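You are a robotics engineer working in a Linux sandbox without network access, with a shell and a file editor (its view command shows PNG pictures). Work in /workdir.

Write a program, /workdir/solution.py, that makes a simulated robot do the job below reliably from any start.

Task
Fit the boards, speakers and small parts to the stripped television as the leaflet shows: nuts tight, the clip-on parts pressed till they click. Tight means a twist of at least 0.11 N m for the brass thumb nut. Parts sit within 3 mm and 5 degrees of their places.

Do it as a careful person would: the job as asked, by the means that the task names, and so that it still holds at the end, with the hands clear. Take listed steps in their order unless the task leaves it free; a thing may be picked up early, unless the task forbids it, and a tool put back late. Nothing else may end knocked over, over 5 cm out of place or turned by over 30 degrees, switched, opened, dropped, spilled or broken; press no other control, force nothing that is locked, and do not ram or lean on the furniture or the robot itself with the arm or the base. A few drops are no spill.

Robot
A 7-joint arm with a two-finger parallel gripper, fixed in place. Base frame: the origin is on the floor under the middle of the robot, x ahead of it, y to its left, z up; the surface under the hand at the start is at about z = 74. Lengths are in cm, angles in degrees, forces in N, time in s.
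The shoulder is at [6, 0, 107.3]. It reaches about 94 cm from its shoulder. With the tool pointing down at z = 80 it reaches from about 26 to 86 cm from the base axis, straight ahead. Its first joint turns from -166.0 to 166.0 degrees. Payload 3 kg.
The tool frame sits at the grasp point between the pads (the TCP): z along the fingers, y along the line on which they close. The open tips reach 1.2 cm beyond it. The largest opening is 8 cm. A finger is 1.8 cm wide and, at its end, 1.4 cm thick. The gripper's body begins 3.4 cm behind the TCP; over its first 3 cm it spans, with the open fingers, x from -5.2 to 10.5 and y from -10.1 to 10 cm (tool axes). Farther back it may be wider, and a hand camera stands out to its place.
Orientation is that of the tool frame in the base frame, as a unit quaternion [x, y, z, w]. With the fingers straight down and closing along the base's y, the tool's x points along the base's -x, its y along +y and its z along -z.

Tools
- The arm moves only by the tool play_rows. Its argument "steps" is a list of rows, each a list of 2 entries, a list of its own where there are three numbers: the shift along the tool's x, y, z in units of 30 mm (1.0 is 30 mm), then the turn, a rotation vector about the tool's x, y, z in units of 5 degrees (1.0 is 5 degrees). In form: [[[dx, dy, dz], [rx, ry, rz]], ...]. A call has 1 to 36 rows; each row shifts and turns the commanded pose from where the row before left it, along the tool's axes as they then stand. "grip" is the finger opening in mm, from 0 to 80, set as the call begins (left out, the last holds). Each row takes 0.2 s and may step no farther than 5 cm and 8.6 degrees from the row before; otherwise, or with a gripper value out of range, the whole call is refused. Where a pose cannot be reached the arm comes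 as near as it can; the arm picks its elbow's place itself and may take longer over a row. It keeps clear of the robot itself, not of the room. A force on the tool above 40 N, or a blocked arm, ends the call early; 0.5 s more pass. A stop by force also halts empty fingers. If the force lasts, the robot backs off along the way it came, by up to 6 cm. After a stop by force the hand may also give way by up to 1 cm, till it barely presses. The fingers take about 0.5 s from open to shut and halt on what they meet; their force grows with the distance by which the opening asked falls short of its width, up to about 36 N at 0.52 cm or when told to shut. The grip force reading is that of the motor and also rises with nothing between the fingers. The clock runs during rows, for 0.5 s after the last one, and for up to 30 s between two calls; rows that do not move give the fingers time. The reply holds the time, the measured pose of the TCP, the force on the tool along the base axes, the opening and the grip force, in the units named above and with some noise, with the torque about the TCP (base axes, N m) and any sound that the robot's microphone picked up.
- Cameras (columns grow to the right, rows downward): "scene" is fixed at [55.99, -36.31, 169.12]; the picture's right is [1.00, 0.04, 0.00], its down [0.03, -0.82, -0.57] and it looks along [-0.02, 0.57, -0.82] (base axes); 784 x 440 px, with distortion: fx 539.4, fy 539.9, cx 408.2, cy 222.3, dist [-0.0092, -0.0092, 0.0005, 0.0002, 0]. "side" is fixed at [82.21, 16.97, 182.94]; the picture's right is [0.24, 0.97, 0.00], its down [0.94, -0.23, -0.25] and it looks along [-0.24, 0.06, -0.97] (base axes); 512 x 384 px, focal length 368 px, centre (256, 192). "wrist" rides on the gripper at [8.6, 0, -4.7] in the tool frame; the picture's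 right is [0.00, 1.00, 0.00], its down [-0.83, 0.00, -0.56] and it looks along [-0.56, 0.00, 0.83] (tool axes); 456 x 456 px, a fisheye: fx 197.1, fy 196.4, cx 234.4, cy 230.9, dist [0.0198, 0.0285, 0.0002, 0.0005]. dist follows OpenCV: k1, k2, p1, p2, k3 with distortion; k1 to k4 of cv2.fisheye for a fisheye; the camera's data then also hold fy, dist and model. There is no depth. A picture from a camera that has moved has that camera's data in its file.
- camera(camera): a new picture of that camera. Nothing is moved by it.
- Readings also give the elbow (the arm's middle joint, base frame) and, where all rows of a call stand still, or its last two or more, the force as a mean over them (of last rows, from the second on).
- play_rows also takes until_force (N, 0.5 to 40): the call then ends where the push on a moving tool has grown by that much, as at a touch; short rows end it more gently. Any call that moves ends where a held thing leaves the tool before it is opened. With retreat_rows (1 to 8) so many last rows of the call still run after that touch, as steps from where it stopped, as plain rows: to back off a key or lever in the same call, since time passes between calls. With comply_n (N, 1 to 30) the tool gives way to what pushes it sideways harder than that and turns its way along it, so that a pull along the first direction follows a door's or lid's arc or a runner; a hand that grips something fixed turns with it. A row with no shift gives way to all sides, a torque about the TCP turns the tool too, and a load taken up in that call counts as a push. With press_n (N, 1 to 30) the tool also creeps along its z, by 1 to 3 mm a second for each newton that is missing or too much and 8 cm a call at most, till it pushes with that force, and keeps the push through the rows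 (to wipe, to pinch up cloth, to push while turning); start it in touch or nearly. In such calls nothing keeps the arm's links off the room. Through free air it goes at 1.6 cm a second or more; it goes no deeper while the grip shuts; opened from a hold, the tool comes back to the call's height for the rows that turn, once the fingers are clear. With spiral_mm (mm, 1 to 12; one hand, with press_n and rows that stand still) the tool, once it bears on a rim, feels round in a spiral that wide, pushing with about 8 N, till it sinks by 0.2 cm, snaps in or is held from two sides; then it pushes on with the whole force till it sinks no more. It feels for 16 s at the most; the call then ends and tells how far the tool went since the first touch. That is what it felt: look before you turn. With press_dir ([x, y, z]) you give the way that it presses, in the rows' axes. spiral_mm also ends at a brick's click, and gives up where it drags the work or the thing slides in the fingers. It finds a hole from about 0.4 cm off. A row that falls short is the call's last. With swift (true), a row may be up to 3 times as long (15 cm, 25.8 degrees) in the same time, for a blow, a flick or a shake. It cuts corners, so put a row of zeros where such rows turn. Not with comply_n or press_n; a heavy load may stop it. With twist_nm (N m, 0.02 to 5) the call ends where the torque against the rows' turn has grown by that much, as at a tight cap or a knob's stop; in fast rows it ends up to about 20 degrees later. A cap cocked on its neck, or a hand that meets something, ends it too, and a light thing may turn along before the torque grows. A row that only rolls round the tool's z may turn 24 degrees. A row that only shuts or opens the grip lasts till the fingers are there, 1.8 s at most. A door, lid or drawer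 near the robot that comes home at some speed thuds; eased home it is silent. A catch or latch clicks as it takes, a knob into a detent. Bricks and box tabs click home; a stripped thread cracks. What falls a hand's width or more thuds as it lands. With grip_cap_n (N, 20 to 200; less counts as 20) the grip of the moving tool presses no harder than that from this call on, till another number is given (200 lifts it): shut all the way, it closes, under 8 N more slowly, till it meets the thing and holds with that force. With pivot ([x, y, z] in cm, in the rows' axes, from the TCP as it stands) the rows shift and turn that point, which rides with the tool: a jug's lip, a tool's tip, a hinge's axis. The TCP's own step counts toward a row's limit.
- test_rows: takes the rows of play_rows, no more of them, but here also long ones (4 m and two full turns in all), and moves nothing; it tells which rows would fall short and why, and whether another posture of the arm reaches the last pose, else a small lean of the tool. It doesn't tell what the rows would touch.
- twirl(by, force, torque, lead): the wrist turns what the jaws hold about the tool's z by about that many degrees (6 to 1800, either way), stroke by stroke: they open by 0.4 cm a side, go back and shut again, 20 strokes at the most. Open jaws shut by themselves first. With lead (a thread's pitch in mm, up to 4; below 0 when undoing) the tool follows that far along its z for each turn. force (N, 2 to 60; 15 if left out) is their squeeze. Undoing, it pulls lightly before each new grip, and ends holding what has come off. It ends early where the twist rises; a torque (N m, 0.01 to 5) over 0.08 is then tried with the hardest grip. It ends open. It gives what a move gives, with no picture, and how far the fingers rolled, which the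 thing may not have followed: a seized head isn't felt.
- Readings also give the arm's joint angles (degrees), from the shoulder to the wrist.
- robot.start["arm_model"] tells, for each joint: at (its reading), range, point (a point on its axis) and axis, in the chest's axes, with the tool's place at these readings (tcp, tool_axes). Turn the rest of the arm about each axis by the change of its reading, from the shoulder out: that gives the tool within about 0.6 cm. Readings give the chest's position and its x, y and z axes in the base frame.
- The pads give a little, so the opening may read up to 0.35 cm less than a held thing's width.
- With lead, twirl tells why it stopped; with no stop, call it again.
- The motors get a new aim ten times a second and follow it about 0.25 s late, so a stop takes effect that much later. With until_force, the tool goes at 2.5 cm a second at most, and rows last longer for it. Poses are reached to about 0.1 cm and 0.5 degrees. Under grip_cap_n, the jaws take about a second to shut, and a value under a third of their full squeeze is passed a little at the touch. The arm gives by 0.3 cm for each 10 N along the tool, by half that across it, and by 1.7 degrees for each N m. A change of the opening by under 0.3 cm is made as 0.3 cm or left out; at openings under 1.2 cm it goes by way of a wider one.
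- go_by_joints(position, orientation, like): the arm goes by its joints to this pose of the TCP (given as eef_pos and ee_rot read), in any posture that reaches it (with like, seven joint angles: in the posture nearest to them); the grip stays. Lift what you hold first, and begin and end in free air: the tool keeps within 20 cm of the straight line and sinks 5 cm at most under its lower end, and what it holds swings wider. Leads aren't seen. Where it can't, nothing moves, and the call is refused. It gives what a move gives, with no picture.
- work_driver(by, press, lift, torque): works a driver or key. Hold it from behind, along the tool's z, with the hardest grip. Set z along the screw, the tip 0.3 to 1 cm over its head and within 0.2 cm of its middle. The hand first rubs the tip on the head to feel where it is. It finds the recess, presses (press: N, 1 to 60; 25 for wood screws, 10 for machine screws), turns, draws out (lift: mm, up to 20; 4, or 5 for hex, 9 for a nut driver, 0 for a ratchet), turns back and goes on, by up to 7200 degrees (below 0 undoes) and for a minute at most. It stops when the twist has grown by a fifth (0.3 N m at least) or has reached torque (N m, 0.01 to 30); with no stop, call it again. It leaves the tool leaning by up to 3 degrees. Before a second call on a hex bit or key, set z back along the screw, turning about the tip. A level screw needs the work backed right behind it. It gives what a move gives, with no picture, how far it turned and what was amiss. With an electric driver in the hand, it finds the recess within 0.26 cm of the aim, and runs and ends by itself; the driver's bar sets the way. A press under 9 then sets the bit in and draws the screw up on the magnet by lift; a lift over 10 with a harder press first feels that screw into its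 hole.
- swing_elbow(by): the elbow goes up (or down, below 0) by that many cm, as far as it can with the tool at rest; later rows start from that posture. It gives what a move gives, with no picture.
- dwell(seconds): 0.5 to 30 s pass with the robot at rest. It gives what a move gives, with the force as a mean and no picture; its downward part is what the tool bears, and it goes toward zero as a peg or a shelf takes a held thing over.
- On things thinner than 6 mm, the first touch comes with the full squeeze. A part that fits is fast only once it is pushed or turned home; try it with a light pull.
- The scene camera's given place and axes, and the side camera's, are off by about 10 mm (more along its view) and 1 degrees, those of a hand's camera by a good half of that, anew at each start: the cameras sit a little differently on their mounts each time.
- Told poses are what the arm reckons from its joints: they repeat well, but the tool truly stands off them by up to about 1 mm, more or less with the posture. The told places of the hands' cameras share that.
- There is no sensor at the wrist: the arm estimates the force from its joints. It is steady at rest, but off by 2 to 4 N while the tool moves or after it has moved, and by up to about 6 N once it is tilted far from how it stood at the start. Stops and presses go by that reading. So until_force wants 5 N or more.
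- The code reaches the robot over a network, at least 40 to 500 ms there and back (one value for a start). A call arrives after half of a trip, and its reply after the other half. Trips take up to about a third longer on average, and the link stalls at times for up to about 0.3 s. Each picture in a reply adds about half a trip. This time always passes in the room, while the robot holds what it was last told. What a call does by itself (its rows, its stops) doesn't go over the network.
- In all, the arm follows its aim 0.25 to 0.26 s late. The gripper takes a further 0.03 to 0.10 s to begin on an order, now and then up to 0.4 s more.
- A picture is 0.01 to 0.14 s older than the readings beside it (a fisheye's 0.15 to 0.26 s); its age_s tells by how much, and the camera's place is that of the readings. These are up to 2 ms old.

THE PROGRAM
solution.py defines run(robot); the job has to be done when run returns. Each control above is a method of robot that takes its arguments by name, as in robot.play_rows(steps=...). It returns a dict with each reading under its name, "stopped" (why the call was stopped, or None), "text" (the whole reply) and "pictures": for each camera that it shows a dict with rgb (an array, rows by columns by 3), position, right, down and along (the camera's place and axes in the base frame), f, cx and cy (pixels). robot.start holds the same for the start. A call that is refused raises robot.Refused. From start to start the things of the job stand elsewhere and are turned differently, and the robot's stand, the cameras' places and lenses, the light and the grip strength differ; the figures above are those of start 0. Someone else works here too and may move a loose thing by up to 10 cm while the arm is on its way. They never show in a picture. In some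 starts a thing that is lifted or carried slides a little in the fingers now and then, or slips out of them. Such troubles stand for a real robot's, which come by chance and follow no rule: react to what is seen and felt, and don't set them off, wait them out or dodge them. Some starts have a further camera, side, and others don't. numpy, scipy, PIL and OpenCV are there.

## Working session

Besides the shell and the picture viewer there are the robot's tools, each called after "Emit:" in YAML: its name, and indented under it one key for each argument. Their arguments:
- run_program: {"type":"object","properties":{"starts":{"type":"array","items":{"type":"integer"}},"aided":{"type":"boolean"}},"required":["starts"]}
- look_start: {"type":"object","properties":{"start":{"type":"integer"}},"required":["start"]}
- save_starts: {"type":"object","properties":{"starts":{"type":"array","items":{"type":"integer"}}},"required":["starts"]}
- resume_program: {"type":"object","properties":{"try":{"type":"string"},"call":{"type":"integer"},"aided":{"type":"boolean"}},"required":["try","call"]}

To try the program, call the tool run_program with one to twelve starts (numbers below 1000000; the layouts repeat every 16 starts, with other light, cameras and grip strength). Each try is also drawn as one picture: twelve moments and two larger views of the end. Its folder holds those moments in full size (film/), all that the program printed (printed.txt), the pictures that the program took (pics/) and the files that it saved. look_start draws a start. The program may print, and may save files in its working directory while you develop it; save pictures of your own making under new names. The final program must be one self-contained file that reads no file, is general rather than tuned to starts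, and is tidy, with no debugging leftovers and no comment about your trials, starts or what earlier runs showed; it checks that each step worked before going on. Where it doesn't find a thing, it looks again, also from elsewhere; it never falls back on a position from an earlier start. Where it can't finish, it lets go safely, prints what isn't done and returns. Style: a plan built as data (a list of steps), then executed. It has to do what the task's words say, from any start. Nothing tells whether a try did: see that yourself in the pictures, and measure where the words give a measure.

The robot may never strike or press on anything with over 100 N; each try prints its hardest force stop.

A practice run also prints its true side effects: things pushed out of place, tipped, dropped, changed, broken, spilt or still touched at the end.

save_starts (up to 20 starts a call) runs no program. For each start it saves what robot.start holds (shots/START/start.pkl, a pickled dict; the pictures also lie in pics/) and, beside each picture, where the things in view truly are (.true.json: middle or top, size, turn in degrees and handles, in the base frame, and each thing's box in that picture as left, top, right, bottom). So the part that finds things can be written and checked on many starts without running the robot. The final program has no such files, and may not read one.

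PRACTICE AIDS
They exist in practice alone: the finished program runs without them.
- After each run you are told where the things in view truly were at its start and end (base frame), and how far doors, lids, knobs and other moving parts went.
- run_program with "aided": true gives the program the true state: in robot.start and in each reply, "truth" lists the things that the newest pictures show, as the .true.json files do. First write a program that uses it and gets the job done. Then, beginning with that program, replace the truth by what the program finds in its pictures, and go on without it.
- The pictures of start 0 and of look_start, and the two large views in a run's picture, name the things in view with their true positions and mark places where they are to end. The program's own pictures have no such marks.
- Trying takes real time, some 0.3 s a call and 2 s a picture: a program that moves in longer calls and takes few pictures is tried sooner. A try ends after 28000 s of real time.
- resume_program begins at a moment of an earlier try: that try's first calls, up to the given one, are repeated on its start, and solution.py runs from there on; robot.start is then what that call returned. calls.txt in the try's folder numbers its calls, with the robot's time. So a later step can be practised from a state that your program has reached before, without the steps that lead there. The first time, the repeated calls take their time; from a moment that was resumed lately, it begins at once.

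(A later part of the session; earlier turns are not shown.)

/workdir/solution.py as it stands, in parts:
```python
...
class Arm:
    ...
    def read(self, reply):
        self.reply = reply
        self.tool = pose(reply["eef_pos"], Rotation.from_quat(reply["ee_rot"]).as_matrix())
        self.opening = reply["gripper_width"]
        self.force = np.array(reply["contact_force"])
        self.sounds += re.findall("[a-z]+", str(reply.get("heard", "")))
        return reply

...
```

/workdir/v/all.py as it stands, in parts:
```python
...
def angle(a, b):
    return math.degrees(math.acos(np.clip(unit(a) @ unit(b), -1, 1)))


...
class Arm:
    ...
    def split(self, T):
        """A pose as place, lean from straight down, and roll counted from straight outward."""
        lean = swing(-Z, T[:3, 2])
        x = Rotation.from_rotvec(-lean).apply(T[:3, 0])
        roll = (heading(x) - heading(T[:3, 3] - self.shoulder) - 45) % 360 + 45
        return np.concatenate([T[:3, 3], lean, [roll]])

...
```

```bash
cd /workdir; cat > dev/c_end.py <<'E'
import numpy as np
# true end poses reported by run 036: name x y z yaw
D={
4806:"m 59.4 42.4 78.6 -45;t 53.5 53.5 77.3 -45;n 57.9 49.4 78.4 0;n 52.3 43.7 78.4 0;n 60.8 35.3 78.4 0;n 66.4 40.9 78.4 0;h 59.4 43.5 78.7 -45;p 43.7 58.9 78.7 -45;d 53.5 53.5 77.4 135;s 35.5 49.5 77.6 -45;s 52.6 32.6 77.6 -45;i 35.3 56.4 77.5 -45;k 43.8 40.8 77.4 -45;c 42.2 49.2 77.4 -45",
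4807:"m 52.2 35.0 78.6 -45;t 46.5 46.2 77.3 -45;n 59.3 33.5 78.4 0;n 53.6 27.9 78.4 0;n 45.1 36.5 78.4 0;n 50.8 42.1 78.4 0;h 52.2 36.2 78.7 -44;p 36.8 51.8 78.7 -45;d 46.5 46.2 77.4 -46;s 28.4 42.5 77.6 -45;s 45.3 25.4 77.6 -45;i 28.3 49.4 77.5 -45;k 36.6 33.7 77.4 -45;c 35.1 42.1 77.4 -46;c 41.0 38.7 77.4 134;o 58.2 28.9 78.1 -45",
4808:"m 55.6 24.3 78.6 -45;t 49.9 35.5 77.3 -45;n 48.6 25.8 78.4 0;n 57.0 17.2 78.4 0;n 54.3 31.4 78.4 0;n 62.7 22.9 78.4 0;h 55.6 25.4 78.7 135;p 40.2 41.1 78.7 -45;d 49.9 35.5 77.4 -46;s 31.8 31.8 77.6 -45;s 48.7 14.7 77.6 -45;i 31.7 38.7 77.5 135;k 40.1 23.0 77.4 -45;c 44.4 28.0 77.4 -45;c 38.6 31.4 77.4 -45;o 61.7 18.2 78.1 -45",
4809:"m 55.7 31.3 78.6 -45;n 54.4 38.4 78.4 0;n 62.8 29.8 78.4 0;n 48.7 32.8 78.4 0;n 57.1 24.2 78.4 0;h 55.7 32.5 78.7 -45;p 40.4 48.1 78.7 -46;d 50.1 42.5 77.4 -46;s 32.0 38.8 77.6 -45;s 48.8 21.7 77.6 -45;i 31.9 45.8 77.5 -46;k 40.2 30.0 77.4 134;c 38.7 38.4 77.4 135;c 44.5 35.0 77.4 -45;o 61.8 25.2 78.1 -46",
4810:"m 52.1 28.0 78.6 -44;t 46.1 39.1 77.3 -45;n 53.5 20.9 78.4 0;n 45.0 29.3 78.4 0;n 59.1 26.6 78.4 0;n 50.6 35.0 78.4 0;h 52.0 29.2 78.7 136;p 36.4 44.5 78.7 -44;d 46.2 39.1 77.4 -44;s 28.2 35.0 77.6 -45;s 45.3 18.2 77.6 -45;i 28.0 42.0 77.5 -44;k 36.5 26.4 77.4 135;c 34.9 34.7 77.4 134",
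4811:"m 61.9 -7.0 78.6 -90;t 65.8 5.0 77.3 -90;n 57.9 -13.0 78.4 0;n 57.9 -1.0 78.4 0;n 65.9 -1.0 78.4 0;n 65.9 -13.0 78.4 0;h 62.8 -6.2 78.7 90;p 62.8 15.8 78.7 -90;d 65.7 5.0 77.4 -90;s 50.3 15.0 77.6 -90;s 50.2 -9.0 77.6 -90;i 55.1 20.0 77.5 -90;k 49.9 3.0 77.4 -90;c 54.8 10.0 77.4 -89;c 56.5 3.5 77.4 -91;o 61.9 -15.6 78.1 -90",
4812:"m 59.4 28.2 78.6 -45;t 53.6 39.3 77.3 -45;n 52.3 29.5 78.4 0;n 66.5 26.7 78.4 0;n 58.0 35.2 78.4 0;n 60.8 21.1 78.4 0;h 59.4 29.3 78.7 -45;p 43.9 44.8 78.7 -45;d 53.6 39.3 77.4 -45;s 35.6 35.4 77.6 -45;s 52.5 18.4 77.6 -44;i 35.4 42.3 77.5 -45;k 43.9 26.7 77.4 -45;c 42.3 35.1 77.4 -44;c 48.2 31.7 77.4 -46;o 65.5 22.1 78.1 -45",
4813:"m 62.4 24.3 78.6 -45;t 56.7 35.5 77.3 -46;n 63.8 17.2 78.4 0;n 55.4 25.8 78.4 0;n 61.1 31.4 78.4 0;n 69.5 22.8 78.4 0;h 62.4 25.5 78.7 134;p 47.0 41.1 78.7 -46;d 56.7 35.5 77.4 -46;s 38.7 31.8 77.6 -46;s 55.5 14.7 77.6 -46;i 38.6 38.8 77.5 -46;k 46.9 23.0 77.4 -46;c 45.4 31.4 77.4 -46",
4814:"m 62.7 38.7 78.6 -46;t 57.0 49.8 77.3 -46;n 64.1 31.5 78.4 0;n 69.8 37.1 78.4 0;n 55.7 40.1 78.4 0;n 61.4 45.7 78.4 0;h 62.7 39.8 78.7 134;p 47.3 55.4 78.7 -46;d 57.0 49.8 77.4 -46;s 39.0 46.1 77.6 -46;s 55.8 29.0 77.6 -46;i 38.9 53.0 77.5 -45;k 47.2 37.3 77.4 134;c 45.7 45.7 77.4 -46;c 51.5 42.3 77.4 -46;o 68.8 32.4 78.1 -45",
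4815:"m 55.6 24.6 78.6 -45;t 49.8 35.7 77.3 -45;n 48.5 26.0 78.4 0;n 54.2 31.7 78.4 0;n 57.0 17.5 78.4 0;n 62.7 23.2 78.4 0;h 55.7 25.7 78.7 135;p 40.0 41.3 78.7 -45;d 49.8 35.8 77.4 -45;s 31.8 31.9 77.6 -45;s 48.7 14.9 77.6 -45;i 31.6 38.8 77.5 135;k 40.0 23.2 77.4 135;c 38.5 31.5 77.4 -45;c 44.4 28.2 77.4 -45;o 61.7 18.5 78.1 -45",
4816:"m 66.2 27.9 78.6 -46;t 60.6 39.1 77.3 -46;n 59.2 29.3 78.4 0;n 64.9 34.9 78.4 0;n 67.6 20.8 78.4 0;n 73.3 26.4 78.4 0;h 66.2 29.0 78.7 134;p 50.9 44.7 78.7 -46;d 60.6 39.1 77.4 -45;s 42.5 35.4 77.6 -46;s 59.3 18.2 77.6 -46;i 42.4 42.3 77.5 -46;k 50.7 26.6 77.4 135;c 49.2 35.0 77.4 -45;c 55.1 31.6 77.4 -46",
4817:"m 61.8 -7.1 78.6 -90;t 65.6 4.9 77.3 -90;n 57.8 -13.1 78.4 0;n 57.8 -1.1 78.4 0;n 65.8 -13.2 78.4 0;n 65.8 -1.2 78.4 0;h 62.6 -6.3 78.7 89;p 62.6 15.7 78.7 -90;d 65.6 4.8 77.4 90;s 50.1 14.9 77.6 -90;s 50.1 -9.1 77.6 -90;i 54.9 19.9 77.5 90;k 49.8 2.9 77.4 -91;c 56.4 3.4 77.4 -90;c 54.6 9.9 77.4 -90;o 61.8 -15.7 78.1 -90"}
P=dict(m=[(10,1.4)],t=[(-2,5.2)],n=[(4,-2.6),(4,5.4),(16,-2.6),(16,5.4)],h=[(9.2,2.2)],p=[(-12.8,2.2)],d=[(-2,5.2)],s=[(-12,-10.4),(12,-10.4)],i=[(-17,-5.5)],k=[(0,-10.6)],c=[(-7,-5.8),(-.5,-4)],o=[(18.6,1.4)])
for s,t in D.items():
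    R=[(r.split()[0],*map(float,r.split()[1:])) for r in t.split(';')]
    z=np.array([complex(r[1],r[2]) for r in R]); rot=np.exp(1j*np.radians(R[0][4])); o=z[0]-rot*complex(10,1.4)
    for _ in range(3):
        q=np.array([min((complex(*p) for p in P[r[0]]),key=lambda p:abs(o+rot*p-w)) for r,w in zip(R,z)])
        rot=((z-z.mean())*(q-q.mean()).conj()).sum(); rot/=abs(rot); o=z.mean()-rot*q.mean()
    e=abs(o+rot*q-z); a=[abs((r[4]-np.degrees(np.angle(rot))+90)%180-90) for r in R if r[0]!='n']
    print(s,len(R),'worst mm %.1f (%s)'%(10*e.max(),R[e.argmax()][0]),'worst deg %.1f'%max(a))
E
python dev/c_end.py
```

```text
4806 14 worst mm 1.0 (s) worst deg 0.3
4807 16 worst mm 1.3 (s) worst deg 1.4
4808 16 worst mm 1.1 (s) worst deg 0.6
4809 15 worst mm 1.0 (s) worst deg 0.6
4810 14 worst mm 1.1 (h) worst deg 1.5
4811 16 worst mm 1.2 (s) worst deg 1.1
4812 16 worst mm 1.0 (s) worst deg 1.0
4813 14 worst mm 1.1 (s) worst deg 0.5
4814 16 worst mm 1.2 (s) worst deg 0.5
4815 16 worst mm 1.2 (s) worst deg 0.0
4816 15 worst mm 0.9 (s) worst deg 0.6
4817 16 worst mm 1.0 (s) worst deg 0.9
```

```bash
cd /workdir; sed -n 1,22p solution.py; echo ...; grep -n "open(\|pickle\|\.save\|imwrite\|truth\|time\.\|start [0-9]\|trial\|earlier\|TODO\|debug" solution.py; echo "--- prints"; grep -n "print(" solution.py; echo "--- comments"; grep -n "#" solution.py | grep -v -- "-----" | sed 's/.*#/#/' | cut -c1-130; python - <<'E'
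import ast,re
src=open('/workdir/solution.py').read(); t=ast.parse(src)
names=[n.name for n in ast.walk(t) if isinstance(n,(ast.FunctionDef,ast.ClassDef))]
for n in t.body:
    if isinstance(n,ast.Assign):
        names+=[x.id for tg in n.targets for x in ast.walk(tg) if isinstance(x,ast.Name)]
print('unused:',[n for n in set(names) if len(re.findall(r'\b'+n+r'\b',src))<2])
E
```

```text
"""Refit the stripped television as its leaflet shows.

The scene camera tells roughly where the television is; all else is found by fitting simple solid models
to the pictures of the wrist camera.
Lengths are in cm and poses are 4 x 4 matrices in the robot's base frame unless said otherwise.
"""
import collections
import contextlib
import functools
import itertools
import math
import re

import cv2
import numpy as np
from scipy.ndimage import distance_transform_edt
from scipy.spatial.transform import Rotation

X, Y, Z = np.eye(3)


class Trouble(Exception):
...
824:    """Improve a crowd of poses by trial and error; gives the best, with what each explains and covers."""
1094:        trials = np.array(list(itertools.product(np.arange(-12, 12.1, 1.5), np.arange(21, 32.0), range(-18, 19, 3))))
1095:        axes = np.array([self.frame[:3, :3] @ turn(Z, yaw) @ LEAFLET.rests[0] for yaw in trials[:, 2]])
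1096:        centres = apply(self.frame, trials * (1, 1, 0) + 11.4 * Z)
1556:    def vantage(self, spot, distance, earlier=(), slants=(45, 33)):
1568:                novelty = min([angle(side, view.eye - spot) for view in earlier] + [70])
1629:        trials = [calibrate(views, frame @ pose(back * Y)) for back in (0, -1.2, 1.2, 2.4)]
1630:        mount, seen = max(trials, key=lambda trial: trial[1].share)
--- prints
2148:                print(f"Mishap: {trouble}.")
2203:        print("All parts are fitted.")
2205:        print(f"Stopped: {trouble}. Not fitted: {', '.join(step.kind.name for step in left)}.")
2209:        print(f"The hand could not be taken clear: {trouble}.")
--- comments
# in the tool's frame
# stuff: usual colour where it faces up, spread of its log brightness and of its hue, whether it mirrors
# beyond this corner lie the leads, which stay where they are
# where a large board can lie
# marks a point just outside a part's outline
# thickness, and how far ahead it reaches
# degrees about the closing line; above 0 the camera is up
# the gap beside each pad, the clearance round the fingers, and the cost of so little room
# the fingertips' way past the top edge of a part that they topple: ahead and up
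# how far the tool leans to push a part along, and which way; and how far under the part's top its tips reach
# G: the tool's pose in the part's frame
# the part's pose before and after
# still rows after which the arm is steady enough for a picture
# an opening under this holds nothing
# the camera's place over the chassis, and the turn and tilt of the tool
# the score of a part's pose that will do if no better turns up
# the latest close views
# from here the hand comes at a part along its fingers
# the least force that tells of a touch
# the force with which to feel round without tipping a long, thin part
# the share of its edges that a part shows at the least where it is
# by which the held part was taken, and the opening then
# the forces with which a clip is tried in turn
# degrees from which a part has tipped on a rim
# by which the arm yields for each newton
# of a nut's thread, and how far the nut goes down it
# N m, asked for in turn; the last ones are for a weak grip
# the TCP's height over a nut's foot at which the fingers clear the board's parts
# the place is in the chassis's frame
unused: []
```

```bash
cd /workdir; for d in runs/*; do if [ -f $d/solution.py ] && ! grep -q "truth" $d/solution.py; then echo "$d: $(wc -l < $d/calls.txt) calls: $(tail -1 $d/printed.txt | cut -c1-110)"; fi; done; cat runs/036_*/printed.txt | sort | uniq -c
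```

```text
runs/003_start0: 29 calls: 1.2189340591430664
runs/004_start0: 77 calls: 3 2 [82.7 37.4 88.9] [85.33, 39.99, 95.85] [-3.4, 1.4, -0.6]
runs/005_start0: 41 calls: {'stopped': None, 'text': 'every row is in reach', 'every row is in reach': '', 'truth': [{'name': 'nylon spac
runs/006_start0: 267 calls: key6 skip would fall short: row 2, 3, 4, 5, 6, 7, 8, 9, 10, 11, 12, 13, 14 (row 2: joint 7 at its en
runs/033_start200: 1067 calls: All parts are fitted.
runs/033_start201: 945 calls: All parts are fitted.
runs/033_start202: 882 calls: All parts are fitted.
runs/033_start203: 884 calls: All parts are fitted.
runs/033_start204: 885 calls: All parts are fitted.
runs/033_start205: 846 calls: All parts are fitted.
runs/033_start206: 1002 calls: All parts are fitted.
runs/033_start207: 824 calls: All parts are fitted.
runs/033_start208: 1017 calls: All parts are fitted.
runs/033_start209: 902 calls: All parts are fitted.
runs/033_start210: 911 calls: All parts are fitted.
runs/033_start211: 956 calls: All parts are fitted.
runs/034_start212: 1603 calls: All parts are fitted.
runs/034_start213: 926 calls: All parts are fitted.
runs/034_start214: 411 calls: Stopped: there is no way to take the main board. Not fitted: main board, thumb nut, thumb nut, thumb nut, thum
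runs/034_start215: 900 calls: All parts are fitted.
runs/034_start5316: 1066 calls: All parts are fitted.
runs/034_start5317: 922 calls: All parts are fitted.
runs/034_start5318: 952 calls: All parts are fitted.
runs/034_start5319: 928 calls: All parts are fitted.
runs/034_start77004: 947 calls: All parts are fitted.
runs/034_start77008: 917 calls: All parts are fitted.
runs/034_start77012: 945 calls: All parts are fitted.
runs/034_start77022: 959 calls: All parts are fitted.
runs/036_start4806: 904 calls: All parts are fitted.
runs/036_start4807: 932 calls: All parts are fitted.
runs/036_start4808: 1113 calls: All parts are fitted.
runs/036_start4809: 882 calls: All parts are fitted.
runs/036_start4810: 1137 calls: All parts are fitted.
runs/036_start4811: 930 calls: All parts are fitted.
runs/036_start4812: 887 calls: All parts are fitted.
runs/036_start4813: 863 calls: All parts are fitted.
runs/036_start4814: 926 calls: All parts are fitted.
runs/036_start4815: 807 calls: All parts are fitted.
runs/036_start4816: 970 calls: All parts are fitted.
runs/036_start4817: 926 calls: All parts are fitted.
     12 All parts are fitted.
      1 Mishap: the cable saddle has slid down between the fingers.
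      1 Mishap: the socket plate slipped out of the fingers.
      2 Mishap: the speaker slipped out of the fingers.
      1 Mishap: the tin shield has slid down between the fingers.
```

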